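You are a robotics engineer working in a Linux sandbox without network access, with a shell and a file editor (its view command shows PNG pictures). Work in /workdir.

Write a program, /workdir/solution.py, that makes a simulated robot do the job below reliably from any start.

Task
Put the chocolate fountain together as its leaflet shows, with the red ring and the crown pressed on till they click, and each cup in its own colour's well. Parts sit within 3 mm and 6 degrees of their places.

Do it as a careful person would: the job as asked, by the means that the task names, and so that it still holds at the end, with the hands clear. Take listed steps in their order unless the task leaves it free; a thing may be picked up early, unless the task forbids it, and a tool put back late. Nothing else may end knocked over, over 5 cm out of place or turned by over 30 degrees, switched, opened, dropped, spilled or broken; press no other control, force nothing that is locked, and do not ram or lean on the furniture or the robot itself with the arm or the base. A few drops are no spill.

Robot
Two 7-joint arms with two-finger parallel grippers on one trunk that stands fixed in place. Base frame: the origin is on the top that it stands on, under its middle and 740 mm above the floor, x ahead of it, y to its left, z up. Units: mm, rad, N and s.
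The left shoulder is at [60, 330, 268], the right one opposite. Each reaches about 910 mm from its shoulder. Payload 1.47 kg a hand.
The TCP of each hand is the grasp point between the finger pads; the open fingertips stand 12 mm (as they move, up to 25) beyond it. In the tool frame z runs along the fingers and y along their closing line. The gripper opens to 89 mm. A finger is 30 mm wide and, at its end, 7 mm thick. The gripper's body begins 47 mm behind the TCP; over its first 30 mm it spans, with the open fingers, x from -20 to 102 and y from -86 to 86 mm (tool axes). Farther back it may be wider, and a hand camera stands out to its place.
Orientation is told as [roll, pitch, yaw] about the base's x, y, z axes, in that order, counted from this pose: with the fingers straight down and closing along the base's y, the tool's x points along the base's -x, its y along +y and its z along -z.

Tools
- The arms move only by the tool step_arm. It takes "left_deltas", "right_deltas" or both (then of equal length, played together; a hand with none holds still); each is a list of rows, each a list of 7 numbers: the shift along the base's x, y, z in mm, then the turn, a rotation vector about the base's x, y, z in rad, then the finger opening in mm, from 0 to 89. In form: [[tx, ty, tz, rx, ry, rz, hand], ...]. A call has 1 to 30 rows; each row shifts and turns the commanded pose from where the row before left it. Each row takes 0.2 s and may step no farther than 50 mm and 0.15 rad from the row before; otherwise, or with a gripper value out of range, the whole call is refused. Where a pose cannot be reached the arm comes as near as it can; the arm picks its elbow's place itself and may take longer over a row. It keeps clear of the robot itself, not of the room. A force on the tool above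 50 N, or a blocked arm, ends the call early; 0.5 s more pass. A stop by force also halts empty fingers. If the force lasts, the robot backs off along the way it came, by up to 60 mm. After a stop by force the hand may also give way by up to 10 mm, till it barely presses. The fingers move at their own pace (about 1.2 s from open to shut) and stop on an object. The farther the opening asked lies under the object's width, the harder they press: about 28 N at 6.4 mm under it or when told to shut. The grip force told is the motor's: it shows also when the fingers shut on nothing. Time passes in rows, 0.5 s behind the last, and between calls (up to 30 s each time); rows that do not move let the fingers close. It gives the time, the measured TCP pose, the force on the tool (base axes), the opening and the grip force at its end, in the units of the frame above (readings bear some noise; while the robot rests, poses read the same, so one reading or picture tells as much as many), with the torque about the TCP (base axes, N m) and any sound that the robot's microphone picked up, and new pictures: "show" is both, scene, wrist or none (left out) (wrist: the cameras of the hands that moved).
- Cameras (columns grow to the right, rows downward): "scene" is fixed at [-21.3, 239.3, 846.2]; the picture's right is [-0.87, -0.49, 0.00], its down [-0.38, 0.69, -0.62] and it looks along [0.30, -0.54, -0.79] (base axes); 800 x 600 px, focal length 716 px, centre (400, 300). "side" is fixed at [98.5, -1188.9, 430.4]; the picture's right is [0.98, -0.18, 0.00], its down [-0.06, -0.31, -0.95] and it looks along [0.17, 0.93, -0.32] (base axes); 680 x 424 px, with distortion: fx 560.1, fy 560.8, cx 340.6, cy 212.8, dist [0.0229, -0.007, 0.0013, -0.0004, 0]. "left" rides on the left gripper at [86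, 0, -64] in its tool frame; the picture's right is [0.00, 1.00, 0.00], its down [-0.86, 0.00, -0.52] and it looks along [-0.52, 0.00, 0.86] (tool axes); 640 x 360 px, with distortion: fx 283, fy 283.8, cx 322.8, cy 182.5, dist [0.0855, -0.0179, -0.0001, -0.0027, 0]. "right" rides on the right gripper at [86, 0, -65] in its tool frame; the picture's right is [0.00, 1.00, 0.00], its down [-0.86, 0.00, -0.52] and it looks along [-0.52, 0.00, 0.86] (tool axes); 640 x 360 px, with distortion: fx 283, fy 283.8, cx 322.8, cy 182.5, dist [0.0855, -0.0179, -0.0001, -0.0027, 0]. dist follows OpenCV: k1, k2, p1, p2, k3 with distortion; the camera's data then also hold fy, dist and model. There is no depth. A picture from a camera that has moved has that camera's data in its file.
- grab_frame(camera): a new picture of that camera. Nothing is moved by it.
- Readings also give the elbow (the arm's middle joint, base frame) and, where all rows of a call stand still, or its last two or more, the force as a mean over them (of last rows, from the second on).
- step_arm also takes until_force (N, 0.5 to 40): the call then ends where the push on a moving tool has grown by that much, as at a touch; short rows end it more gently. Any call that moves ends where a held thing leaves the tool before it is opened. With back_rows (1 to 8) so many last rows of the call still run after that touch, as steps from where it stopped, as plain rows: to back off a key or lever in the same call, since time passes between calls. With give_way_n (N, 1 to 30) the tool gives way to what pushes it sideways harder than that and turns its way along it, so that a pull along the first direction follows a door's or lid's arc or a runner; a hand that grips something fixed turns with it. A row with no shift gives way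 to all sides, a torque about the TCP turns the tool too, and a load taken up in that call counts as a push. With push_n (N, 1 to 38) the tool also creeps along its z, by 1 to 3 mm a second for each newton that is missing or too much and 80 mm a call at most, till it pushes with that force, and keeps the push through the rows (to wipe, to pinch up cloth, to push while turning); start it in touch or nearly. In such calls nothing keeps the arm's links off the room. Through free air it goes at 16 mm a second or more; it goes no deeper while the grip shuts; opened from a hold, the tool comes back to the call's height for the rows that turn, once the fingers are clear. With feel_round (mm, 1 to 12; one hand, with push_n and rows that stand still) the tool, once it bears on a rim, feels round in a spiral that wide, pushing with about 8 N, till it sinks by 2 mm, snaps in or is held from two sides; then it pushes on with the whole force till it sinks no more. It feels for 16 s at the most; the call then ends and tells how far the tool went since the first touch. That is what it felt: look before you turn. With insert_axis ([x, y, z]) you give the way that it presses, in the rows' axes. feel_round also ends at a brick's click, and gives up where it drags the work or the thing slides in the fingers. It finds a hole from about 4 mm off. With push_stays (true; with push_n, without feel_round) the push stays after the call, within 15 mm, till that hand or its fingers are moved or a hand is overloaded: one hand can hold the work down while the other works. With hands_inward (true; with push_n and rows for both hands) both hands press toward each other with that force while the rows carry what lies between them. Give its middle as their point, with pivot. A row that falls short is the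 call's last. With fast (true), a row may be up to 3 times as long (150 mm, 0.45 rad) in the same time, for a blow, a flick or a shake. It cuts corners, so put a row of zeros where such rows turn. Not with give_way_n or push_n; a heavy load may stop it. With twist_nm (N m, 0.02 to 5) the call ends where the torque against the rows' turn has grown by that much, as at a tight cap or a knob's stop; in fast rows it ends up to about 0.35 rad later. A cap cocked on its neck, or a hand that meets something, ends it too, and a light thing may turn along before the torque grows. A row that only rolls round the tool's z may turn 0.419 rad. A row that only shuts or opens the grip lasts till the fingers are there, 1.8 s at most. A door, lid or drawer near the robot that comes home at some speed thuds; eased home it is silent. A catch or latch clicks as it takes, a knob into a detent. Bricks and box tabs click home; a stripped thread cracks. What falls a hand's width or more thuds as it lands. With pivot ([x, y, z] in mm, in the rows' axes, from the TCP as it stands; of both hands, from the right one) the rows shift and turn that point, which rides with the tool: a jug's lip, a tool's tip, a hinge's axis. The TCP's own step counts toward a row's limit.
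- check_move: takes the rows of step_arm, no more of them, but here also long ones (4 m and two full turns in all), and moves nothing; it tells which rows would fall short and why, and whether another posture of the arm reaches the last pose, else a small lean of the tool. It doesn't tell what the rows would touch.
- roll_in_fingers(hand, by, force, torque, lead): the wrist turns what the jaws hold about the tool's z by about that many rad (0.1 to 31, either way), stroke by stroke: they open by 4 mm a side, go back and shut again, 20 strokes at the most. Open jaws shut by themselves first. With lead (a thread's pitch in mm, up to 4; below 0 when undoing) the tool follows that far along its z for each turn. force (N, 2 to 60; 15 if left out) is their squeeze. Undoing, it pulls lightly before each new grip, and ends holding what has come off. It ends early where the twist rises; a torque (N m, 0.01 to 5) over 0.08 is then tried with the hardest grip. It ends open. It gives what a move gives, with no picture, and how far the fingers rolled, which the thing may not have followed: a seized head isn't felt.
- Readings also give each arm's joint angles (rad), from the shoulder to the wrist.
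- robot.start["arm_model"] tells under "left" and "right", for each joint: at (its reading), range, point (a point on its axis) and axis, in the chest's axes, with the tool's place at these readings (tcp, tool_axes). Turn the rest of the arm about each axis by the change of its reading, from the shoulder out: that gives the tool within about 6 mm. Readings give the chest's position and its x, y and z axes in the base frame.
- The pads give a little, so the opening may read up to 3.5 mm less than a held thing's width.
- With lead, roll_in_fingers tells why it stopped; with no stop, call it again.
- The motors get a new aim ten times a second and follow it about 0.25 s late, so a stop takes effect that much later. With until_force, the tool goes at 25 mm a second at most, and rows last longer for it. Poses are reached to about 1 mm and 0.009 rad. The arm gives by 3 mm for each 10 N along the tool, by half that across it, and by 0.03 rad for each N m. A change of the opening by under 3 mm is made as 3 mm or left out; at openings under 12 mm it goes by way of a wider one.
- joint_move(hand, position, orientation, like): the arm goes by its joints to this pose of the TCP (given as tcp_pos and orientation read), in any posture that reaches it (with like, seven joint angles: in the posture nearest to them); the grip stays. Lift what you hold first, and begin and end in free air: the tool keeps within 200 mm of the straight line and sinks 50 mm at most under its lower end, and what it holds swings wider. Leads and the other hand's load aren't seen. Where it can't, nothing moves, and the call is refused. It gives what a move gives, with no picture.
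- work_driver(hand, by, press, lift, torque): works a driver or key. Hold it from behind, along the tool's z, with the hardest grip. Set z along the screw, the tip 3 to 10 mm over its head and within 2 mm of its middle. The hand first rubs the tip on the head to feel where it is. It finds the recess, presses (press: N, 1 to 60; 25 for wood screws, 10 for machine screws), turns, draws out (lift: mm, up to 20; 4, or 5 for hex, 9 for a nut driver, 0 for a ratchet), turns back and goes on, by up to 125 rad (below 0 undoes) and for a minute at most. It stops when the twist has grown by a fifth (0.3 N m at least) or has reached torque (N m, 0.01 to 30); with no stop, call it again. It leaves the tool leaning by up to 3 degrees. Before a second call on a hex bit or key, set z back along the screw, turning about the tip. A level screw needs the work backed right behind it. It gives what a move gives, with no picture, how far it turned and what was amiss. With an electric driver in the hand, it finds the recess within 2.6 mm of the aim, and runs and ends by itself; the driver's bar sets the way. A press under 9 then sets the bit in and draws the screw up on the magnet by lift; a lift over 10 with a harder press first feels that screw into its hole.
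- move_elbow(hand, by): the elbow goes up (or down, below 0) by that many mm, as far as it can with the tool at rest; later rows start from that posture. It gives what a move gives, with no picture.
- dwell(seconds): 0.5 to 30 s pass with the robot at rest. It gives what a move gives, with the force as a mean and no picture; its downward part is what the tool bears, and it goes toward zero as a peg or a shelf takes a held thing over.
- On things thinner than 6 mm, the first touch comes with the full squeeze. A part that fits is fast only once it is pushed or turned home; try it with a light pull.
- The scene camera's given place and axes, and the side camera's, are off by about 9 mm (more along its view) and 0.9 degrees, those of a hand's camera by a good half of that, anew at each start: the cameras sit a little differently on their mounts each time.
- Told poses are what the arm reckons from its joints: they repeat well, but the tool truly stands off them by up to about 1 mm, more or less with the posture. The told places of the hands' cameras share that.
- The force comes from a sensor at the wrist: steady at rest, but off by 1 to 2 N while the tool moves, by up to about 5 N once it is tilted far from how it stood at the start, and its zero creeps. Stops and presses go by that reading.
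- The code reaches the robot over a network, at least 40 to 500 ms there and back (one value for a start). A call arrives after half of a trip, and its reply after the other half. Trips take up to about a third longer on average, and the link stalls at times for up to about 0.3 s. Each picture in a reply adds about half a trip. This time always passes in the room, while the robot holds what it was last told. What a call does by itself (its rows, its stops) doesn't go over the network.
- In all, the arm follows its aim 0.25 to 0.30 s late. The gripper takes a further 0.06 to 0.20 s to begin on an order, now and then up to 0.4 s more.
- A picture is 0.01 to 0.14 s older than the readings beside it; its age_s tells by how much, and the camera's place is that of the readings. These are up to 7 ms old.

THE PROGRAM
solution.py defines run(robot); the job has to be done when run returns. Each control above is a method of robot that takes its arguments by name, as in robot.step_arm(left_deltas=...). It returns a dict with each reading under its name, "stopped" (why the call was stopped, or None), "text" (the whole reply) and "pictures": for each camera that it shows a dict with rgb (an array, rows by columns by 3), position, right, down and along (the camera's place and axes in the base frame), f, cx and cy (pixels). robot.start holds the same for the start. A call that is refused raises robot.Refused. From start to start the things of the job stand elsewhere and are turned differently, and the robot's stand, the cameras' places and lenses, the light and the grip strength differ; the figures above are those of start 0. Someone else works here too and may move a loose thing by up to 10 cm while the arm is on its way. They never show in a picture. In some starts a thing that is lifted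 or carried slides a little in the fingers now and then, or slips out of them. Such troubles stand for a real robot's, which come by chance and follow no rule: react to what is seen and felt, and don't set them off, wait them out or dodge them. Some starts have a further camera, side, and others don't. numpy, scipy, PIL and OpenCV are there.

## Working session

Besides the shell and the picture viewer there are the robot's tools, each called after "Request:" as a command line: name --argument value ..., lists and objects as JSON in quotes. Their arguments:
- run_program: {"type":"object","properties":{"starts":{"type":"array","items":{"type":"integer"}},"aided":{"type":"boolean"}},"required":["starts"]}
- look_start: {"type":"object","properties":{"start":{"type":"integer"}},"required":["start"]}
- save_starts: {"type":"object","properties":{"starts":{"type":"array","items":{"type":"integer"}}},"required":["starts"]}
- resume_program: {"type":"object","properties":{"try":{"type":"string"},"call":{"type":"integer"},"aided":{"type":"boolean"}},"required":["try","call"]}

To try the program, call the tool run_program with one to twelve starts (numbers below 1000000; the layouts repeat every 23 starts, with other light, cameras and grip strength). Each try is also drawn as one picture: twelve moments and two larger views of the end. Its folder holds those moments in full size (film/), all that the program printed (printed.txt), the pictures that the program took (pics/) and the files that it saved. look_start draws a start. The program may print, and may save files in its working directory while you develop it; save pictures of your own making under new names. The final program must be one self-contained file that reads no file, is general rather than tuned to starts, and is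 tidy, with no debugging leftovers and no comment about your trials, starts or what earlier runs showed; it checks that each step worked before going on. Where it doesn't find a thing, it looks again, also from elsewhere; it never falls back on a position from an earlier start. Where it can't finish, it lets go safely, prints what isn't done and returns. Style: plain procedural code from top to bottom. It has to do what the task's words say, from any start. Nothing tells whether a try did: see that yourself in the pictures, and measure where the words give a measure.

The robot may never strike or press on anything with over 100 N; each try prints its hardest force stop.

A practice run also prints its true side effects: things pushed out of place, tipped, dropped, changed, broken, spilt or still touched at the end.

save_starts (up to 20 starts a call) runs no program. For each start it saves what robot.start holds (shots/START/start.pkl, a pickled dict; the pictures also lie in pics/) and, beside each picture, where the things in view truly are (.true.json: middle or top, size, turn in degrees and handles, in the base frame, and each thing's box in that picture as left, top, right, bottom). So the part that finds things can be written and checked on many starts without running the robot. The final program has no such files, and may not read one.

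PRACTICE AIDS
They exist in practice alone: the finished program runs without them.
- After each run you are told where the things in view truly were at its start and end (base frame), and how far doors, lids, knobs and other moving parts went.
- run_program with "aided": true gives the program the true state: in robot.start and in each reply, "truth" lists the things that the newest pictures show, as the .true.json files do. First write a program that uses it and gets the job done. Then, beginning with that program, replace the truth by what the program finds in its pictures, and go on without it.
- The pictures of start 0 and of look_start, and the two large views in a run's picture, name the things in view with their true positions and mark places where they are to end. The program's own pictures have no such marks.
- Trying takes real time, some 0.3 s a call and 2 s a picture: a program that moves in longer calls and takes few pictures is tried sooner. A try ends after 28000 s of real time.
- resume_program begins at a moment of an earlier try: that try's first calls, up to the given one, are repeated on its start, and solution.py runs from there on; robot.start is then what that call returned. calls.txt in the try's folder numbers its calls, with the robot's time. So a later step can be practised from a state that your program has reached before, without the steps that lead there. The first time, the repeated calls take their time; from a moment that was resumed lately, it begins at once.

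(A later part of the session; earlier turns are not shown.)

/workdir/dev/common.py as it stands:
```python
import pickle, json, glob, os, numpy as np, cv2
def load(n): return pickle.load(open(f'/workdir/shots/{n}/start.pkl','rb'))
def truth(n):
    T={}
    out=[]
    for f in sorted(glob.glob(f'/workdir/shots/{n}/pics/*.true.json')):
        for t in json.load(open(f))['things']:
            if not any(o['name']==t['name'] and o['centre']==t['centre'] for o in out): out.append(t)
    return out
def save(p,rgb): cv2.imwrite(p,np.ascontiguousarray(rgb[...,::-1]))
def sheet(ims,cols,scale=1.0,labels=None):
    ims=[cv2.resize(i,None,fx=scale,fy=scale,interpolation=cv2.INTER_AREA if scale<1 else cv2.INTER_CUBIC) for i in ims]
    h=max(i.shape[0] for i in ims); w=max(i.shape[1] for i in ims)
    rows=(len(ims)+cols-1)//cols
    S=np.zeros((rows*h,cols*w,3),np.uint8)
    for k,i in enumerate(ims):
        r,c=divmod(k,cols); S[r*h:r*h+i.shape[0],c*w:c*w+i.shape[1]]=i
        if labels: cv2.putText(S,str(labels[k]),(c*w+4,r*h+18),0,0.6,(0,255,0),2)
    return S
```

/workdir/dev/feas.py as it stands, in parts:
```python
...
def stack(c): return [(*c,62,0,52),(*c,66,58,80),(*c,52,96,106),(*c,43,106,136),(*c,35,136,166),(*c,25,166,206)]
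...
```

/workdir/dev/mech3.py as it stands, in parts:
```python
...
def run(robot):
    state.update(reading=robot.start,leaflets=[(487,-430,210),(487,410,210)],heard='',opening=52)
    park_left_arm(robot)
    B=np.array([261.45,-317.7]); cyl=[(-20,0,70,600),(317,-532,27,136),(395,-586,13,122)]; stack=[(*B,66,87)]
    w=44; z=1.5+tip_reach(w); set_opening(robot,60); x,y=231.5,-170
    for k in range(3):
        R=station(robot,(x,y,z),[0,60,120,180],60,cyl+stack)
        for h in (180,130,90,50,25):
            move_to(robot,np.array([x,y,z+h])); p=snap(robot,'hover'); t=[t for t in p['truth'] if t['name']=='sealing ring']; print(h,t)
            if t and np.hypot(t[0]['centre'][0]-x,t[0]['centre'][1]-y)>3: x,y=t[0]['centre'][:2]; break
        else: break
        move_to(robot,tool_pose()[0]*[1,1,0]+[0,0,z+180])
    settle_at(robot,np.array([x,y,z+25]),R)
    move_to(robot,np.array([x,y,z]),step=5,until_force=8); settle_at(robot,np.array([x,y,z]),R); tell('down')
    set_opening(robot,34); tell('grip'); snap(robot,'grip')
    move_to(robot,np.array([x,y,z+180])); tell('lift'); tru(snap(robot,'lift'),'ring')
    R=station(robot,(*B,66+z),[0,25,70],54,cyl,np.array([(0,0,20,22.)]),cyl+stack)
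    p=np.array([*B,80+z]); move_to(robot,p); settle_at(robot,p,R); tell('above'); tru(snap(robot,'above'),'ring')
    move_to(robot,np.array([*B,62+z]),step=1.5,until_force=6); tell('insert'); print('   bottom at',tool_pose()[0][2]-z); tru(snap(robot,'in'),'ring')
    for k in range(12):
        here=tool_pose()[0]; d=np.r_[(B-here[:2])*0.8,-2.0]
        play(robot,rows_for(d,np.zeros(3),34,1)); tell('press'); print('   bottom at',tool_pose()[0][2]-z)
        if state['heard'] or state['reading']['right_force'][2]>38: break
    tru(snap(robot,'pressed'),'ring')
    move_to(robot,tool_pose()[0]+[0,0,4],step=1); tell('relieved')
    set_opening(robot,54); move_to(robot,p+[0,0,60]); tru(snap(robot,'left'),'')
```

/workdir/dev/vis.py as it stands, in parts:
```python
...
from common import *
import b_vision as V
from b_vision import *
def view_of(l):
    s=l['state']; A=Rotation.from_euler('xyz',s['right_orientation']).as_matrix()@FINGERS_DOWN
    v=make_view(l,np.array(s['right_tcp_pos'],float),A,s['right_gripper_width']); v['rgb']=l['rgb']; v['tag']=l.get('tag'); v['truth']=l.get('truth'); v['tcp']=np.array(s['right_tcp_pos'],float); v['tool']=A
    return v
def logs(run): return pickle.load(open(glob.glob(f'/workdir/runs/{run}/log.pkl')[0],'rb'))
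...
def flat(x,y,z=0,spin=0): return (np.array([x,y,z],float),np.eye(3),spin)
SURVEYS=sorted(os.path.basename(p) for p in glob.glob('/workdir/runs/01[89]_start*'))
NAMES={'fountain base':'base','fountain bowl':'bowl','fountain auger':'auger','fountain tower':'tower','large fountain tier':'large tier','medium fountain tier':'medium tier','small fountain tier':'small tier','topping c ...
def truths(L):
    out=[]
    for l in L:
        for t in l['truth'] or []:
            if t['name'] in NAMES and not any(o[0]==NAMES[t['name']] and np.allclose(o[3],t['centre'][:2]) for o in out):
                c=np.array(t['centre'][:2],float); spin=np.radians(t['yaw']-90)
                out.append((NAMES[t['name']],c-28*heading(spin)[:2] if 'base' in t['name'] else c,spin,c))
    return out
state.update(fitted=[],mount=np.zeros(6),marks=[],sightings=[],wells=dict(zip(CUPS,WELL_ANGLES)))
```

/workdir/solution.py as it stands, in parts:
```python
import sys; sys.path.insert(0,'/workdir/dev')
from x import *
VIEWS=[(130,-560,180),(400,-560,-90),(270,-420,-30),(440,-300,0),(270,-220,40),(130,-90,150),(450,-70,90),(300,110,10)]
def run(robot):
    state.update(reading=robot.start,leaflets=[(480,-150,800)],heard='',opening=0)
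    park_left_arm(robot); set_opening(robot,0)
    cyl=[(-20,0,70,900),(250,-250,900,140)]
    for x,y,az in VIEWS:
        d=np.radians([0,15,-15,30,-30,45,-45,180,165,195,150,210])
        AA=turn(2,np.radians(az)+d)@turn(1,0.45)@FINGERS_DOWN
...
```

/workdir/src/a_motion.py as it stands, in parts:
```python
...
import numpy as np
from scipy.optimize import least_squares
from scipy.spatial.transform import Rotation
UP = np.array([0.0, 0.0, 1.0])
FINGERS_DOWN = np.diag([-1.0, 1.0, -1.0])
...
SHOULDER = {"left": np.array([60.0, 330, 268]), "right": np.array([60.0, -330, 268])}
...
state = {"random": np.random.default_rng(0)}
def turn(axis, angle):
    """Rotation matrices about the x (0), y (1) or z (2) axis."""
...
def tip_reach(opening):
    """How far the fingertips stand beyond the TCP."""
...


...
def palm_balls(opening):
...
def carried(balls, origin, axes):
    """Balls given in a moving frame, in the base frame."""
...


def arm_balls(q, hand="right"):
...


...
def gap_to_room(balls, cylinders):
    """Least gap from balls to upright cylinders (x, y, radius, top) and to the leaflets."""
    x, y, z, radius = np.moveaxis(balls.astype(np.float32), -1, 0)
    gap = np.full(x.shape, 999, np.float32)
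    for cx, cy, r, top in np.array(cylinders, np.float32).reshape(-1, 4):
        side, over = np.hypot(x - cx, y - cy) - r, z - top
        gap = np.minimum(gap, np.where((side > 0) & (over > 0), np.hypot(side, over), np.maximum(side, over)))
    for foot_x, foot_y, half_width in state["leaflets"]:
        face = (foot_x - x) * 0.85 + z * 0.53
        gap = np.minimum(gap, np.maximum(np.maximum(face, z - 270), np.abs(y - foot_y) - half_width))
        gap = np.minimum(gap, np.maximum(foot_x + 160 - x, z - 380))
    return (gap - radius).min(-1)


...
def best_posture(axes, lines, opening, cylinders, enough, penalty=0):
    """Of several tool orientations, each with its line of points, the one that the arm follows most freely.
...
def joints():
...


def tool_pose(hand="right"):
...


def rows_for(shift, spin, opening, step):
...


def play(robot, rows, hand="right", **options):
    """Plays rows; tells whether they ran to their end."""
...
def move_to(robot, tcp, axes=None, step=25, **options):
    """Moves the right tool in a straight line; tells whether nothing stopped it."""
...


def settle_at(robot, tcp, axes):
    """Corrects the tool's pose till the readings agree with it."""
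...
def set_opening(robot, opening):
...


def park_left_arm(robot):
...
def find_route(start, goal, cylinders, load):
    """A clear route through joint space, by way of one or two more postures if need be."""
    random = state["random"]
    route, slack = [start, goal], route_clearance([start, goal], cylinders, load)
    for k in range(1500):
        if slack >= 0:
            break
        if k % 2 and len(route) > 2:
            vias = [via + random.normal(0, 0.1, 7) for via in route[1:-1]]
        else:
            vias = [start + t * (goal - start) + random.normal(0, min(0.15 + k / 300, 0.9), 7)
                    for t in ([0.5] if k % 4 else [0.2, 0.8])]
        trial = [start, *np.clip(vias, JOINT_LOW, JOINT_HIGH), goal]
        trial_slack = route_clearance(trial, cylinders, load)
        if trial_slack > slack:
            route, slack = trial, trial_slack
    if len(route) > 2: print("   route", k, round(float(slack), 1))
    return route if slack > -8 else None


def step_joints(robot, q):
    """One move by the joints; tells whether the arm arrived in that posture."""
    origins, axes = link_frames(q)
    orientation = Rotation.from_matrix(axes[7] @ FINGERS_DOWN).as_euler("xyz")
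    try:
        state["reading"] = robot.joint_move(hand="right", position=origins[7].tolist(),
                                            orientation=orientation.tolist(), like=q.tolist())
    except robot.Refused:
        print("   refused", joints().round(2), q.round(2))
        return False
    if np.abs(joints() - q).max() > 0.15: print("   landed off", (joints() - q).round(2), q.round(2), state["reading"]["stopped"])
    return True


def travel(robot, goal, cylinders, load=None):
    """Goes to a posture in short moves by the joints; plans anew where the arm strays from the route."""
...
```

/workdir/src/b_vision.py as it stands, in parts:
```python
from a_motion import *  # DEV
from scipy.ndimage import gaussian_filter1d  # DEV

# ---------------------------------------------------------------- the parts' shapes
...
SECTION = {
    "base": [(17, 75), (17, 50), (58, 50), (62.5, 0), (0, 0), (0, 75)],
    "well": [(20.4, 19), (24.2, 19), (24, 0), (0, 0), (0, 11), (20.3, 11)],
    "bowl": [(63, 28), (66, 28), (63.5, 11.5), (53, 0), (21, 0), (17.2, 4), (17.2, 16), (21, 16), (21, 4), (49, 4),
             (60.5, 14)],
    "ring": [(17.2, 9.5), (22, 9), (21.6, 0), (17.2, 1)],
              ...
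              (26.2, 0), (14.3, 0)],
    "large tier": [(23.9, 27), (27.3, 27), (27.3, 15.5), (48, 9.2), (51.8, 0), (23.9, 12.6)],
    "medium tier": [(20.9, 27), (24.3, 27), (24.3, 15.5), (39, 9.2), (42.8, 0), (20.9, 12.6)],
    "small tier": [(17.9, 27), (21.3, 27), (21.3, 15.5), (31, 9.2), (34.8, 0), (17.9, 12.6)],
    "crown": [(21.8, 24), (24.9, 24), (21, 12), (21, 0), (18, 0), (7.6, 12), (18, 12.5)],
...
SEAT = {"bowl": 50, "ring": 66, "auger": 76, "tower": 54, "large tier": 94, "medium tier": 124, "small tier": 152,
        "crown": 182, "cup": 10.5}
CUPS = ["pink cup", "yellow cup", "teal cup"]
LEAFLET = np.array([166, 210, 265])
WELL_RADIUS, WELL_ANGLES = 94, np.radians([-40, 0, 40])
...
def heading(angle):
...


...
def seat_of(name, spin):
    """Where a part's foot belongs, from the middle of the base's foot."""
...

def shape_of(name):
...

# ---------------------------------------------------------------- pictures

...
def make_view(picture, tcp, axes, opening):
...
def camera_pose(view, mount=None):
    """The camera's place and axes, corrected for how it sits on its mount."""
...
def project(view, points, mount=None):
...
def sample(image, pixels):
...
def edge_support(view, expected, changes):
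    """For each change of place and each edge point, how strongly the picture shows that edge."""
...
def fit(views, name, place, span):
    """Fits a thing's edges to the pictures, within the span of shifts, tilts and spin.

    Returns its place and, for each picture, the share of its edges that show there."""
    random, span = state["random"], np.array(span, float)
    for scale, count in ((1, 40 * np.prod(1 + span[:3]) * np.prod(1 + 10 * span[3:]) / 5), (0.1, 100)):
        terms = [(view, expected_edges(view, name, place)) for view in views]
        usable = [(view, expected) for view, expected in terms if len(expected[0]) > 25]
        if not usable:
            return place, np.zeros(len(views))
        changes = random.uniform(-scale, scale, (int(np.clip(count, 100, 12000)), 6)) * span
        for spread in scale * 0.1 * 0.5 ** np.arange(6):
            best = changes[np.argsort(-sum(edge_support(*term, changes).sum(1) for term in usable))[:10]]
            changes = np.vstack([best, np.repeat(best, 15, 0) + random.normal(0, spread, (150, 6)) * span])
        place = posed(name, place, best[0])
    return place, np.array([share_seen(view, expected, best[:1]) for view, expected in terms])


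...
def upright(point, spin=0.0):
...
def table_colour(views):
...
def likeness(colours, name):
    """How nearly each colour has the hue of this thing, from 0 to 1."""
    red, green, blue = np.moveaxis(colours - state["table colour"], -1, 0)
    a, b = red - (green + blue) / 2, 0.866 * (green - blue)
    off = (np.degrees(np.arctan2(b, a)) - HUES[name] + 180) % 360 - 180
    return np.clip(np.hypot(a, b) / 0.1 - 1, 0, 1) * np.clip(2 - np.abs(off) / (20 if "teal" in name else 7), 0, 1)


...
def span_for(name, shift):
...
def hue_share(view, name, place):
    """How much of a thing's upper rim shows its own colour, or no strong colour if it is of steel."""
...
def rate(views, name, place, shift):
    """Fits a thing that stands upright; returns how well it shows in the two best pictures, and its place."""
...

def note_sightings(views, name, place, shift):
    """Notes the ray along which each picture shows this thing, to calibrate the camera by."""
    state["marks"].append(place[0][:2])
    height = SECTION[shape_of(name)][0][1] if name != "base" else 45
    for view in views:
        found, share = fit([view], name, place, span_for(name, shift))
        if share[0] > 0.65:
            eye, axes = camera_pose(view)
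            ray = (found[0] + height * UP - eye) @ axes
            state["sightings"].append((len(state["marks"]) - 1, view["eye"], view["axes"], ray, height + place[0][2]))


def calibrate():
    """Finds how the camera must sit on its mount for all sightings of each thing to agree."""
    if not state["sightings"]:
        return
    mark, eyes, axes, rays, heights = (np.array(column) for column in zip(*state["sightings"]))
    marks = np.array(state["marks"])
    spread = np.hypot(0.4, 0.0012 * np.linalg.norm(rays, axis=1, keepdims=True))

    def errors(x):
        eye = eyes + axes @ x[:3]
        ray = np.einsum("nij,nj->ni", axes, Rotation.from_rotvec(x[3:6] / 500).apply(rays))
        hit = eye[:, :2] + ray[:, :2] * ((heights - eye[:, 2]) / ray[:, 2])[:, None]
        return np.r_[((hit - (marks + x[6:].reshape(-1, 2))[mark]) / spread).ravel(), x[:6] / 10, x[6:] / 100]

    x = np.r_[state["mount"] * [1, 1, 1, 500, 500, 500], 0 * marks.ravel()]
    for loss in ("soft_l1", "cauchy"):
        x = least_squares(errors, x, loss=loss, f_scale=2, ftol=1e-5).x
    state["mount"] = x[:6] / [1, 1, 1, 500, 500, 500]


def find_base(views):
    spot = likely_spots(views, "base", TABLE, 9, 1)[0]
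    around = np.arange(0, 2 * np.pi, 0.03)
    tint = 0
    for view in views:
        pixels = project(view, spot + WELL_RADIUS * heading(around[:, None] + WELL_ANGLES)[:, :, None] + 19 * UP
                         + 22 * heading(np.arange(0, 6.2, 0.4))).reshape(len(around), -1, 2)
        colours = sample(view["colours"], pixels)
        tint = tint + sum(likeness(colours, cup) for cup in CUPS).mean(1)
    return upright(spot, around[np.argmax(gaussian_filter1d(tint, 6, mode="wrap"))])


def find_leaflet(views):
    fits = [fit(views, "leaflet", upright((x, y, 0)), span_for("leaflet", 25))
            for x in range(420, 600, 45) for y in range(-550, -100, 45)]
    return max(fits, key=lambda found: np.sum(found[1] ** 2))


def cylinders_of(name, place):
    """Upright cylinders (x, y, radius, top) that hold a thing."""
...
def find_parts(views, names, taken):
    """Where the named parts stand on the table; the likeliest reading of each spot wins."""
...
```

```bash
cd /workdir && python3 - <<'E'
s=open('/workdir/src/b_vision.py').read()
# prior on the fit
s=s.replace('''            best = changes[np.argsort(-sum(edge_support(*term, changes).sum(1) for term in usable))[:10]]
''','''            support = np.hstack([edge_support(*term, changes) for term in usable]).mean(1)
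            best = changes[np.argsort(0.03 * ((changes / (span + 1e-9))[:, :5] ** 2).sum(1) - support)[:10]]
''')
a=s.index('def note_sightings'); b=s.index('def find_base')
s=s[:a]+'''def note_sightings(views, name, place, shift):
    """Notes the ray along which each picture shows a thing that stands still, to calibrate the camera by."""
    height = 45 if name == "base" else SECTION[shape_of(name)][0][1]
    for view in views:
        found, share = fit([view], name, place, span_for(name, shift))
        if share[0] > 0.6 and name != "auger":
            eye, axes = camera_pose(view)
            point = found[0] + height * UP
            state["sightings"].append((f"{name} {state['surveys']}", view["eye"], view["axes"], (point - eye) @ axes, point))


def calibrate():
    """Finds how the camera must sit on its mount for all sightings of each thing to agree."""
    if not state["sightings"]:
        return
    keys, eyes, axes, rays, points = (np.array(column) for column in zip(*state["sightings"]))
    _, first, mark = np.unique(keys, return_index=True, return_inverse=True)
    spread = np.hypot(0.4, 0.0015 * np.linalg.norm(rays, axis=1, keepdims=True))

    def errors(x):
        eye = eyes + axes @ x[:3]
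        ray = np.einsum("nij,nj->ni", axes, Rotation.from_rotvec(x[3:6] / 500).apply(rays))
        hit = eye[:, :2] + ray[:, :2] * ((points[:, 2] - eye[:, 2]) / ray[:, 2])[:, None]
        return np.r_[((hit - (points[first, :2] + x[6:].reshape(-1, 2))[mark]) / spread).ravel(), x[:6] / 10]

    x = np.r_[state["mount"] * [1, 1, 1, 500, 500, 500], np.zeros(2 * len(first))]
    for loss in ("soft_l1", "cauchy"):
        x = least_squares(errors, x, loss=loss, f_scale=2, ftol=1e-5).x
    state["mount"] = x[:6] / [1, 1, 1, 500, 500, 500]
    state["residual"] = np.sqrt(np.median(errors(x) ** 2))  # DEV


'''+s[b:]
s=s.replace('''def find_leaflet''','''def match_wells(views, base):
    """Which way each cup's well lies from the base's middle well, by the wells' colours."""
    rims = (base[0] + WELL_RADIUS * heading(base[2] + WELL_ANGLES)[:, None] + 19 * UP
            + 22.3 * heading(np.arange(0, 6.2, 0.2)))
    tints = sum(np.array([likeness(sample(view["colours"], project(view, rims)), cup).mean(1) for cup in CUPS])
                for view in views)
    return dict(zip(CUPS, WELL_ANGLES[linear_sum_assignment(-tints)[1]]))


def find_leaflet''')
s=s.replace("from scipy.ndimage import gaussian_filter1d  # DEV\n","")
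open('/workdir/src/b_vision.py','w').write(s)
s=open('/workdir/src/a_motion.py').read()
s=s.replace("from scipy.optimize import least_squares","from scipy.ndimage import gaussian_filter1d\nfrom scipy.optimize import least_squares, linear_sum_assignment")
s=s.replace('''print("   route", k, round(float(slack), 1))''','''print("   route", k, round(float(slack), 1))  # DEV''')
s=s.replace('''print("   refused", joints().round(2), q.round(2))''','''print("   refused", joints().round(2), q.round(2))  # DEV''')
s=s.replace('''q.round(2), state["reading"]["stopped"])''','''q.round(2), state["reading"]["stopped"])  # DEV''')
s=s.replace('''    if len(route) > 2: print("   route"''','''    if slack < 0: print("   route"''')
s=s.replace('''    if np.abs(joints() - q).max() > 0.15: print''','''    if np.abs(joints() - q).max() > 0.25 or state["reading"]["stopped"]: print''')
open('/workdir/src/a_motion.py','w').write(s)
E
cat > src/c_job.py <<'E'
from b_vision import *  # DEV
from devlog import *  # DEV


# ---------------------------------------------------------------- looking

POLE = (-20, 0, 70, 900)
# Places of the hand camera, 400 mm up, with the way that it faces; between them they show the whole table.
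LOOKOUTS = [(220, -620, 90), (380, -620, 90), (300, -540, 60), (300, -300, 60), (380, -460, 150), (220, 100, 270),
            (300, 180, 270), (380, 100, 270), (300, -60, 300), (220, -460, 270), (380, -140, 0), (220, -220, 60)]
ORDER = ["bowl", "ring", "auger", "tower", "large tier", "medium tier", "small tier", "crown", *CUPS]
YAWS = turn(2, np.radians(np.arange(0, 360, 10)))


def look(robot):
    play(robot, rows_for(np.zeros(3), np.zeros(3), state["opening"], 1), show="wrist")
    reading = state["reading"]
    record(reading)  # DEV
    return make_view(reading["pictures"]["right"], *tool_pose(), reading["right_gripper_width"])


def obstacles(*leave_out):
    things = {**state["loose"], "base": state["base"]}
    return [POLE] + [cylinder for name, place in things.items() if name not in leave_out and place is not None
                     for cylinder in cylinders_of(name, place)]


def views_of_table(robot):
    """Pictures from all the look-outs; anything as tall as the tower may stand anywhere meanwhile."""
    set_opening(robot, 0)
    cylinders, views = obstacles() + [(250, -250, 900, 140)], []
    aside = np.radians([0, 15, -15, 30, -30])
    for x, y, facing in LOOKOUTS:
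        axes = turn(2, np.radians(facing) + aside) @ turn(1, 0.35) @ FINGERS_DOWN
        points = ([x, y, 400] - axes @ [86, 0, -65])[:, None]
        gap, _, path = best_posture(axes, points, 0, cylinders, 20, 10 * np.abs(aside))
        if gap > 5 and travel(robot, path[0], cylinders):
            views.append(look(robot))
    return views


def survey(robot):
    """Finds the base, the leaflet and all parts that are not yet fitted; tells whether the base was found."""
    views = views_of_table(robot)
    if len(views) < 2:
        return False
    state["surveys"] += 1
    state["table colour"] = table_colour(views)
    base = state["base"]
    if base is None or rate(views, "base", base, 12)[0] < 0.5:
        base = find_base(views)
    note_sightings(views, "base", base, 16)
    calibrate()
    quality, base = rate(views, "base", base, 12)
    if quality < 0.5:
        return False
    state["base"] = base
    state["loose"] = find_parts(views, [name for name in ORDER if name not in state["fitted"]],
                                cylinders_of("base", base))
    for name, place in state["loose"].items():
        note_sightings(views, name, place, 5)
    calibrate()
    if not state["wells"]:
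        state["wells"] = match_wells(views, base)
        (x, y, _), _, _ = find_leaflet(views)[0]
        state["leaflets"] = [(x - 5, y, LEAFLET[1] + 10), (x - 5, y + 1000, 400)]
    note("survey", len(views), quality, base[0], base[2], state["leaflets"][0], mount())  # DEV
    note("      ", *[f"{n[:2]} {p[0][0]:.0f},{p[0][1]:.0f} {max(q for q, r, m in state['rated'] if r is p):.2f}/{max(q for q, r, m in state['rated'] if r is not p and m == n):.2f}" for n, p in state["loose"].items()])  # DEV
    return True


def see_fountain(view):
    """Brings the fountain's place up to date; tells whether it shows near where it was."""
    place, share = fit([view], "base", state["base"], [8, 8, 0, 0, 0, 0.05])
    note("   fountain", share[0], place[0] - state["base"][0], place[2] - state["base"][2])  # DEV
    if share[0] > 0.35:
        state["base"] = place
    return share[0] > 0.35


def study_base(robot):
    """Looks closely at the base from three sides, which also settles the camera's calibration."""
    views, axes = [], YAWS @ FINGERS_DOWN
    for sector in np.split(np.arange(36), 3):
        points = state["base"][0] + 170 * UP + 0 * axes[sector, None, 0]
        gap, _, path = best_posture(axes[sector], points, 60, obstacles(), 20, np.abs(np.arange(12) - 5.5))
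        set_opening(robot, 60)
        if gap > 5 and travel(robot, path[0], obstacles()):
            views.append(look(robot))
    note_sightings(views, "base", state["base"], 8)
    calibrate()
    state["base"] = fit(views, "base", state["base"], span_for("base", 8))[0]
    note("study", len(views), state["base"][0], state["base"][2], mount())  # DEV


# ---------------------------------------------------------------- taking a part

# The width between the pads, and the height of the fingertips over the part's foot.
GRASP = {"base": (34, 55), "bowl": (42, 6), "ring": (44, 1.5), "auger": (25.6, 55), "tower": (40.7, 88),
         "large tier": (54.5, 17), "medium tier": (48.5, 16.5), "small tier": (43, 16.5), "crown": (49.5, 6),
         "cup": (40, 13)}
CLICKING = ("ring", "crown")


def height_of(name):
    return max(z for _, z in SECTION[shape_of(name)])


def hold_for(name, lean):
    """The place of a part in the tool's frame when the hand takes it at this lean."""
    width, tips = GRASP[shape_of(name)]
    axes = (turn(1, lean) @ FINGERS_DOWN).T
    return tip_reach(width) * UP - (tips + 15 * abs(np.sin(lean))) * axes[:, 2], axes, 0.0


def tool_for(point, yaw):
    """The tool's pose that brings the held part's foot upright to this point."""
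    axes = yaw @ state["hold"][1].T
    return point - axes @ state["hold"][0], axes


def held_place():
    tcp, axes = tool_pose()
    return tcp + axes @ state["hold"][0], axes @ state["hold"][1], state["hold"][2]


def holding(name):
    return abs(state["reading"]["right_gripper_width"] + 1 - GRASP[shape_of(name)][0]) < 4


def see_held(view, name, span):
    """Brings the held part's place in the fingers up to date; tells whether it shows there."""
    (origin, part_axes, spin), share = fit([view], name, held_place(), span)
    tcp, axes = tool_pose()
    note("   held", share[0], (origin - held_place()[0]) @ part_axes, (held_place()[1].T @ part_axes)[0, 2], state["reading"]["right_gripper_width"])  # DEV
    if share[0] > 0.35:
        state["hold"] = (origin - tcp) @ axes, axes.T @ part_axes, spin
    return share[0] > 0.35


def load_balls(name):
    """Balls round the held part, in the tool's frame."""
    balls = [(*((r - 6) * heading(angle) + z * UP), 7) for r, z in SECTION[shape_of(name)] if r > 10
             for angle in np.arange(0, 6.2, 0.78)]
    return carried(np.array(balls), *state["hold"][:2])


def plan_station(point, low, high, opening, cylinders):
    """The best yaw for moving the hold up and down over a point, with its clearance and the posture at the top."""
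    tcp, axes = tool_for(point, YAWS)
    lines = tcp[:, None] + np.linspace(low, high, 4)[:, None] * UP
    gap, index, path = best_posture(axes, lines, opening, cylinders, 15, state["shunned"])
    return gap, YAWS[index], None if path is None else path[-1]


def seat_station(name):
    """A part's seat, the least and greatest height over it that the hand needs, and what is in the hand's way."""
    seat = state["base"][0] + seat_of(name, state["base"][2])
    if name in CUPS:
        return seat, 0, 90, [c for c in obstacles(name) if np.hypot(*(seat[:2] - c[:2])) > 5]
    top = max(c[3] for c in cylinders_of("base", state["base"]))
    origin, axes, _ = state["hold"]
    palm = (np.array([[-20, 0, -47], [20, 0, -47]]) - origin) @ axes[:, 2]
    return seat, max(top + 3 - palm.min() - seat[2], 0), top + 70 - seat[2], obstacles(name, "base")


def choose_hold(name, point, hover):
    """The first lean of the hand, upright for choice, with room enough both to take the part and to fit it."""
    leans = (0.7, 0.5, 0.85, 0.3, -0.7, -0.5, -0.85, 0) if name in CUPS else (0, 0.2, -0.2, 0.35, -0.35)
    width, choices = GRASP[shape_of(name)][0], []
    for lean in leans:
        state["hold"] = hold_for(name, lean)
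        gap = plan_station(point, 0, hover, width + 16, obstacles(name))[0]
        if name != "base":
            seat, low, high, cylinders = seat_station(name)
            gap = min(gap, plan_station(seat, low, high, width + 8, cylinders)[0])
        choices.append((min(gap, 12) - 0.5 * len(choices), lean))
        if gap > 10:
            break
    state["hold"] = hold_for(name, max(choices)[1])
    note(name, "lean", max(choices)[1], max(choices)[0])  # DEV


def go_over(robot, point, low, high, opening, near, far, load=None):
    """Takes the hold high over a point; returns the yaw at which it got there, or None."""
    gap, yaw, posture = plan_station(point, low, high, opening, near)
    if gap > 0 and travel(robot, posture, far, load) and settle_at(robot, *tool_for(point + high * UP, yaw)):
        return yaw
    note("   go_over failed", gap, state["reading"]["stopped"])  # DEV
    shun(yaw)
    return None


def shun(yaw):
    """Makes the planner avoid this yaw and those near it."""
    state["shunned"] = state["shunned"] + 20 * (YAWS[:, :, 0] @ yaw[:, 0] > 0.8)


def rise(robot, height):
    """Goes straight up; a stop that only tells of a changed load does not end the move."""
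    goal = tool_pose()[0] + height * UP
    return move_to(robot, goal, step=15) or move_to(robot, goal, step=5)


def grasp(robot, name, place):
    """Looks at a part from close by, goes down round it and grips it; returns the yaw of the hold, or None."""
    width, tips = GRASP[shape_of(name)]
    hover = max(height_of(name) - tips + 50, 100)
    choose_hold(name, place[0], hover)
    set_opening(robot, width + 16)
    yaw = go_over(robot, place[0], 0, hover, width + 16, obstacles(name), obstacles())
    if yaw is None:
        return None
    start = tool_pose()[0][2]
    for height in (20, 0):
        view = look(robot)
        quality, found = rate([view], name, place, 8)
        note("   seen", quality, found[0] - place[0])  # DEV
        if quality < 0.45:
            state["loose"].pop(name, None)
            break
        note_sightings([view], name, found, 2)
        calibrate()
        place = rate([view], name, found, 2)[1]
        settle_at(robot, *tool_for(place[0] + (held_place()[0][2] - place[0][2]) * UP, yaw))
        if not move_to(robot, *tool_for(place[0] + height * UP, yaw), step=4, until_force=6):
            note("   blocked", held_place()[0])  # DEV
            shun(yaw)
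            state["loose"].pop(name, None)
            break
    else:
        settle_at(robot, *tool_for(place[0], yaw))
        set_opening(robot, width - 9)
        state["loose"].pop(name, None)
        if holding(name):
            state["hold"] = (*state["hold"][:2], place[2] - np.arctan2(yaw[1, 0], yaw[0, 0]))
            see_held(look(robot), name, [3, 2, 0, 0, 0, 0.3 * (name == "auger")])
            return yaw
        note("   no grip", state["reading"]["right_gripper_width"])  # DEV
        set_opening(robot, width + 16)
    rise(robot, start - tool_pose()[0][2])
    return None


# ---------------------------------------------------------------- fitting a part

def force():
    return np.array(state["reading"]["right_force"], float) - state["free force"]


def note_free_force():
    state["free force"] = np.array(state["reading"]["right_force"], float)


def lower(robot, point, yaw):
    """Lowers the held part's foot to the point, or till it touches something; tells whether it touched."""
    for _ in range(12):
        over = held_place()[0][2] - point[2]
        if over < 1:
            break
        if not move_to(robot, *tool_for(point + max(over - 30, 0) * UP, yaw), step=2, until_force=5):
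            return True
    return False


def press(robot, limit, depth):
    """Presses down in small steps and gives way sideways, till a click, the force limit or the depth; eases off."""
    lowest = tool_pose()[0][2] - depth
    for _ in range(40):
        if "snap" in state["heard"] or force()[2] > limit or tool_pose()[0][2] < lowest:
            break
        if not play(robot, rows_for(np.r_[np.clip(0.1 * force()[:2], -1, 1), -1.2], np.zeros(3), state["opening"], 2)):
            break
        trace.append(force().round().tolist())  # DEV
    note("   pressed", held_place()[0], state["heard"], trace[-3:], state["reading"]["stopped"]); trace.clear()  # DEV
    for _ in range(3):
        if force()[2] > 3:
            play(robot, rows_for(0.3 * force()[2] * UP, np.zeros(3), state["opening"], 2))


def feel_for_hole(robot):
    rows = [[0, 0, 0, 0, 0, 0, float(state["opening"])]] * 5
    play(robot, rows, push_n=10, feel_round=4, insert_axis=[0, 0, -1])
    note("   felt", held_place()[0], state["reading"]["text"][-300:])  # DEV


def work_home(robot, name, seat, low, yaw):
    """Lowers the held part onto its seat, and feels for the way where it catches; tells whether it got there."""
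    aim = seat + (low if low > 0 else -5) * UP
    for stage in range(4):
        touched = lower(robot, aim, yaw)
        over = held_place()[0][2] - seat[2]
        note("   lowered", touched, held_place()[0] - seat, state["heard"])  # DEV
        if not holding(name):
            return False
        if over < low + 2.5 or "snap" in state["heard"]:
            return True
        if stage % 2:
            feel_for_hole(robot)
        else:
            press(robot, 12, 3)
        aim[:2] = held_place()[0][:2]
    return False


def press_with_fingertips(robot, name):
    """Presses on a part's upper rim with the ends of the fingers."""
    (inner, _), (outer, top) = SECTION[name][:2]
    rise(robot, height_of(name) + 10)
    set_opening(robot, max(inner + outer - 7, 36))
    axes = tool_pose()[1]
    axes = turn(2, np.arctan2(-axes[0, 1], axes[1, 1])) @ FINGERS_DOWN
    tcp = state["base"][0] + (SEAT[name] + top + tip_reach(state["opening"])) * UP
    settle_at(robot, tcp + 10 * UP, axes)
    note_free_force()
    move_to(robot, tcp - 2 * UP, step=1.5, until_force=5)
    press(robot, 42, 4)


def is_seated(view, name):
    """Whether the picture shows a part on its seat; one that stands too high is noted as loose there."""
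    seat = state["base"][0] + seat_of(name, state["base"][2])
    place, share = fit([view], name, upright(seat), [1.5, 1.5, 25, 0, 0, np.pi * (name == "auger")])
    quality = share[0] * min(0.4 + hue_share(view, name, place), 1)
    note("   seated", quality, place[0] - seat)  # DEV
    if quality > 0.35 and place[0][2] > seat[2] + 5:
        state["loose"][name] = place
    return quality > 0.35 and abs(place[0][2] - seat[2]) <= 5


def insert(robot, name):
    """Takes the held part to its seat; tells whether it got there. If not, the hand is clear of the fountain."""
    width = GRASP[shape_of(name)][0]
    seat, low, high, near = seat_station(name)
    yaw = go_over(robot, seat, low, high, width + 8, near, obstacles(), load_balls(name))
    if yaw is None:
        return False
    slide = [6, 2, 12, 0, 0.25, 0.5 * (name == "auger")]
    view = look(robot)
    if not holding(name) or not see_held(view, name, slide):
        return False
    if not see_fountain(dict(view, load=carried(load_balls(name), *tool_pose())[:, :3])):
        return False
    seat, low, high, _ = seat_station(name)
    settle_at(robot, *tool_for(seat + (high - 50) * UP, yaw))
    if not see_held(look(robot), name, slide):
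        return False
    seat, low, high, _ = seat_station(name)
    settle_at(robot, *tool_for(seat + (high - 60) * UP, yaw))
    note_free_force()
    state["heard"] = ""
    if work_home(robot, name, seat, low, yaw):
        return True
    rise(robot, seat[2] + high - held_place()[0][2])
    shun(yaw)
    return False


def put_down(robot, name, point):
    """Stands the held part on the table again."""
    width = GRASP[shape_of(name)][0]
    yaw = go_over(robot, point, 0, 100, width + 16, obstacles(), obstacles(), load_balls(name))
    if yaw is not None:
        lower(robot, point - 20 * UP, yaw)
        set_opening(robot, width + 16)
        rise(robot, 120)
    return yaw is not None


def fit_part(robot, name):
    """Takes one part and fits it; tells whether it is seen, and if need be heard, to be home."""
    place = state["loose"][name]
    if grasp(robot, name, place) is None:
        return False
    rise(robot, 100)
    for _ in range(3):
        if not holding(name):
            note("   lost", state["reading"]["stopped"])  # DEV
            return False
        if insert(robot, name):
            break
    else:
        for _ in range(3):
            if not holding(name) or put_down(robot, name, place[0]):
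                break
        return False
    if name in CLICKING:
        press(robot, 40, 5)
    set_opening(robot, GRASP[shape_of(name)][0] + 8)
    for _ in range(2):
        if name in CLICKING and "snap" not in state["heard"]:
            press_with_fingertips(robot, name)
    rise(robot, max(height_of(name) - GRASP[shape_of(name)][1] + 30, 80))
    view = look(robot)
    return is_seated(view, name) and (name not in CLICKING or "snap" in state["heard"])


# ---------------------------------------------------------------- the job

def roomier_stand():
    """A small shift and turn of the base that leaves the hand room between the wells and the arm's column."""
    origin, _, spin = state["base"]
    x, y, turned = (a.ravel() for a in np.meshgrid(np.arange(-42, 43, 3), np.arange(-42, 43, 3), np.arange(-0.4, 0.41, 0.05)))
    middles = origin + np.stack([x, y, 0 * x], 1)
    wells = middles[:, None] + WELL_RADIUS * heading((spin + turned)[:, None] + WELL_ANGLES)
    from_column = np.linalg.norm((wells - SHOULDER["right"])[..., :2], axis=-1).min(1)
    bulk_moved = np.linalg.norm(middles - origin + 28 * (heading(spin + turned) - heading(spin)), axis=1)
    cost = np.maximum(142 - from_column, 0) ** 2 + np.hypot(x, y) + 40 * np.abs(turned)
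    cost += 1e6 * (np.maximum(np.hypot(x, y), bulk_moved) > 42)
    for cx, cy, radius, _ in obstacles("base"):
        gap = np.minimum(np.hypot(middles[:, 0] - cx, middles[:, 1] - cy) - 66,
                         np.hypot(wells[..., 0] - cx, wells[..., 1] - cy).min(1) - 24) - radius
        cost += 0.5 * np.maximum(35 - gap, 0) ** 2 + 1e6 * (gap < 8)
    best, staying = np.argmin(cost), np.argmin(np.hypot(x, y) + np.abs(turned))
    note("stand", from_column[staying], from_column[best], x[best], y[best], turned[best])  # DEV
    if from_column[staying] > 134 or from_column[best] < from_column[staying] + 4:
        return None
    return middles[best], turned[best]


def make_room(robot):
    """Slides the base a little by its boss, with half its weight taken, if its wells are too near the arm."""
    stand = roomier_stand()
    if stand is None:
        return
    yaw = grasp(robot, "base", state["base"])
    if yaw is None:
        return
    note_free_force()
    start, axes = tool_pose()
    play(robot, rows_for(2.4 * UP, np.zeros(3), state["opening"], 2))
    play(robot, rows_for(stand[0] - held_place()[0] * [1, 1, 0], stand[1] * UP, state["opening"], 2), until_force=15)
    note("   slid", force(), state["reading"]["stopped"])  # DEV
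    play(robot, rows_for(np.clip([0.15, 0.15, 0.3] * force(), -4, 4), np.zeros(3), state["opening"], 2))
    set_opening(robot, 50)
    turned = Rotation.from_matrix(tool_pose()[1] @ axes.T).as_rotvec()[2]
    state["base"] = upright(held_place()[0] * [1, 1, 0], state["base"][2] + turned)
    state["surveys"] += 0.5
    rise(robot, 100)
    study_base(robot)


def assemble(robot):
    park_left_arm(robot)
    if not (survey(robot) or survey(robot)):
        return
    study_base(robot)
    make_room(robot)
    for name in ORDER:
        state["shunned"] = np.zeros(len(YAWS))
        for _ in range(5):
            if name not in state["loose"]:
                survey(robot)
            if name in state["loose"] and fit_part(robot, name):
                state["fitted"].append(name)
                break
        else:
            return


def run(robot):
    state.update(reading=robot.start, opening=89, heard="", leaflets=[(430, -150, 800)], mount=np.zeros(6),
                 sightings=[], surveys=0, base=None, wells={}, loose={}, fitted=[], shunned=np.zeros(len(YAWS)))
    try:  # DEV
        pass; assemble(robot)  # DEV
    finally:  # DEV
        dump()  # DEV
    # FINAL assemble(robot)
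    missing = [name for name in ORDER if name not in state["fitted"]]
    if missing:
        print("Not done:", ", ".join(missing))
E
cat > dev/devlog.py <<'E'
import pickle, numpy as np, sys, copy
LOG=[]; trace=[]; LINES=[]
def _state():
    f=sys._getframe(1)
    while 'state' not in f.f_globals: f=f.f_back
    return f.f_globals['state']
def fmt(x):
    if isinstance(x,(float,np.floating)): return '%.2f'%x
    if isinstance(x,np.ndarray): return '['+' '.join('%.1f'%v for v in x.ravel())+']'
    if isinstance(x,tuple): return '('+' '.join(map(fmt,x))+')'
    return str(x)
def note(*a):
    s=_state(); line='%3d %4.0f '%(len(LOG)-1,s['reading']['clock'])+' '.join(map(fmt,a)); LINES.append(line)
    if s.get('loud'): print(line)
    else: open('notes.txt','a').write(line+'\n')
def mount():
    s=_state(); return (s['mount']*[1,1,1,500,500,500],s.get('residual'))
def record(r):
    s=_state(); p=dict(r['pictures']['right']); p.update(tag=sys._getframe(2).f_code.co_name,state={k:v for k,v in r.items() if k not in('pictures',)},truth=r.get('truth'),
        mem=copy.deepcopy({k:v for k,v in s.items() if k in('mount','base','wells','loose','fitted','hold','leaflets','table colour')}))
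    import cv2; p['png']=cv2.imencode('.jpg',p.pop('rgb'),[cv2.IMWRITE_JPEG_QUALITY,98])[1]
    LOG.append(p)
def dump(): pickle.dump(LOG,open('log.pkl','wb'))
E
cat > dev/build.py <<'E'
import sys,re
final=len(sys.argv)>1 and sys.argv[1]=='final'
out=[]
for f in ('a_motion','b_vision','c_job'):
    for l in open(f'/workdir/src/{f}.py').read().split('\n'):
        if re.match(r'from (a_motion|b_vision) import',l): continue
        if l.startswith('from devlog') and not final: l="import sys; sys.path.insert(0,'/workdir/dev'); from devlog import *"
        if final and l.rstrip().endswith('# DEV'): continue
        if '# FINAL ' in l:
            if not final: continue
            l=l.replace('# FINAL ','')
        if not final and 'print("   ' in l: l=l.replace('print(','note(')
        out.append(l)
s=re.sub(r'\n{4,}','\n\n\n','\n'.join(out)).rstrip()+'\n'
open('/workdir/solution.py','w').write(s); compile(s,'solution.py','exec'); print(s.count('\n'),'lines')
E
sed -i "s/^def logs(run).*/def logs(run):\n    L=pickle.load(open(glob.glob(f'\/workdir\/runs\/{run}\/log.pkl')[0],'rb'))\n    for l in L:\n        if 'png' in l: l['rgb']=cv2.imdecode(l['png'],1)\n    return L/" dev/vis.py
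sed -i "s/marks=\[\],sightings=\[\]/surveys=0,sightings=[]/" dev/vis.py
cat > dev/plan.py <<'E'
from vis import *
from c_job import *
import c_job, devlog
for r in SURVEYS:
    L=logs(r); T=truths(L); state.update(reading=L[2]['state'],fitted=[],shunned=np.zeros(36))
    q=L[2]['state']['left_joint angles']; state['left arm']=np.vstack([arm_balls(q,'left'),carried(palm_balls(89),*tool_pose('left'))])[::2]
    cups=iter(CUPS); state['loose']={}; lf=None
    for n,xy,spin,_ in T:
        if n=='base': state['base']=flat(*xy,0,spin)
        elif n=='leaflet': lf=xy
        else: state['loose'][next(cups) if n=='cup' else n]=flat(*xy)
    state['leaflets']=[(lf[0]-101,lf[1],220),(lf[0]-101,lf[1]+1000,400)]
    c_job.note=lambda *a: out.append(a); out=[]
    st=roomier_stand(); s='%s L%2d '%(r[9:],int(r[9:])%23)+'%3.0f>%3.0f %3d %3d %5.2f'%out[-1][1:]+('*' if st else ' ')
    if st:
        choose_hold('base',state['base'][0],100); s+=' ba %.2g/%.0f'%out[-1][2:]
        state['base']=flat(*st[0],state['base'][2]+st[1])
    for n in ORDER:
        if n in state['loose']:
            choose_hold(n,state['loose'][n][0],max(height_of(n)-GRASP[shape_of(n)][1]+50,100))
            if out[-1][3]<10 or out[-1][2] not in (0,0.7): s+=' %s %.2g/%.0f'%(n[:2],*out[-1][2:])
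            del state['loose'][n]
        state['fitted'].append(n)
    print(s,flush=True)
E
cd dev && time python3 plan.py
```

```text
23 L 0 124>138 -15  27  0.40* ba 0/12 ye 0.5/3 te 0.85/5
24 L 1 324>324   0   0 -0.00 
25 L 2 182>182   0   0 -0.00 
26 L 3 110>141  27 -27 -0.25* ba 0/12 ye 0.85/6 te 0.85/6
27 L 4 122>141   9 -21 -0.40* ba 0/12 ye 0.85/5 te 0.85/6
28 L 5 153>153   0   0 -0.00  ye 0.5/5
29 L 6 198>198   0   0 -0.00 
30 L 7 106>140 -15  39 -0.20* ba 0/12 to 0.2/12
31 L 8 110>137  21  36  0.40* ba 0/12 pi 0.5/11 ye 0.7/3
32 L 9 196>193  -3   0 -0.00 
33 L10 105>141  30   0 -0.20* ba 0/12 pi 0.85/11 ye 0.85/6 te 0.85/7
34 L11 137>140  -3 -12 -0.10  pi 0.85/5 ye 0.85/8
35 L12 114>141  27   0 -0.00* ba 0/12 ye 0.7/2
36 L13 100>137  30  27  0.40* ba 0/12 pi 0.85/9 ye 0.7/3
37 L14 241>241   0   0 -0.00  ye 0.5/12
38 L15 251>250   0  -3 -0.05 
39 L16 164>164   0   0 -0.00  ye 0.5/12
40 L17 138>141   3   3 -0.00  ye 0.85/1
41 L18 193>193   0   0 -0.00  pi 0.85/10
42 L19 122>141  18   6 -0.00* ba 0/12 bo 0.2/12 ye 0.85/1
43 L20 182>182   0   0 -0.00 
44 L21 116>141  21 -36 -0.35* ba 0/12 ye 0.85/4 te 0.85/7
45 L22 149>144  -6   0 -0.00  bo 0.2/12 ye 0.3/4
real	1m51.393s
user	1m42.167s
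sys	0m8.062s
```

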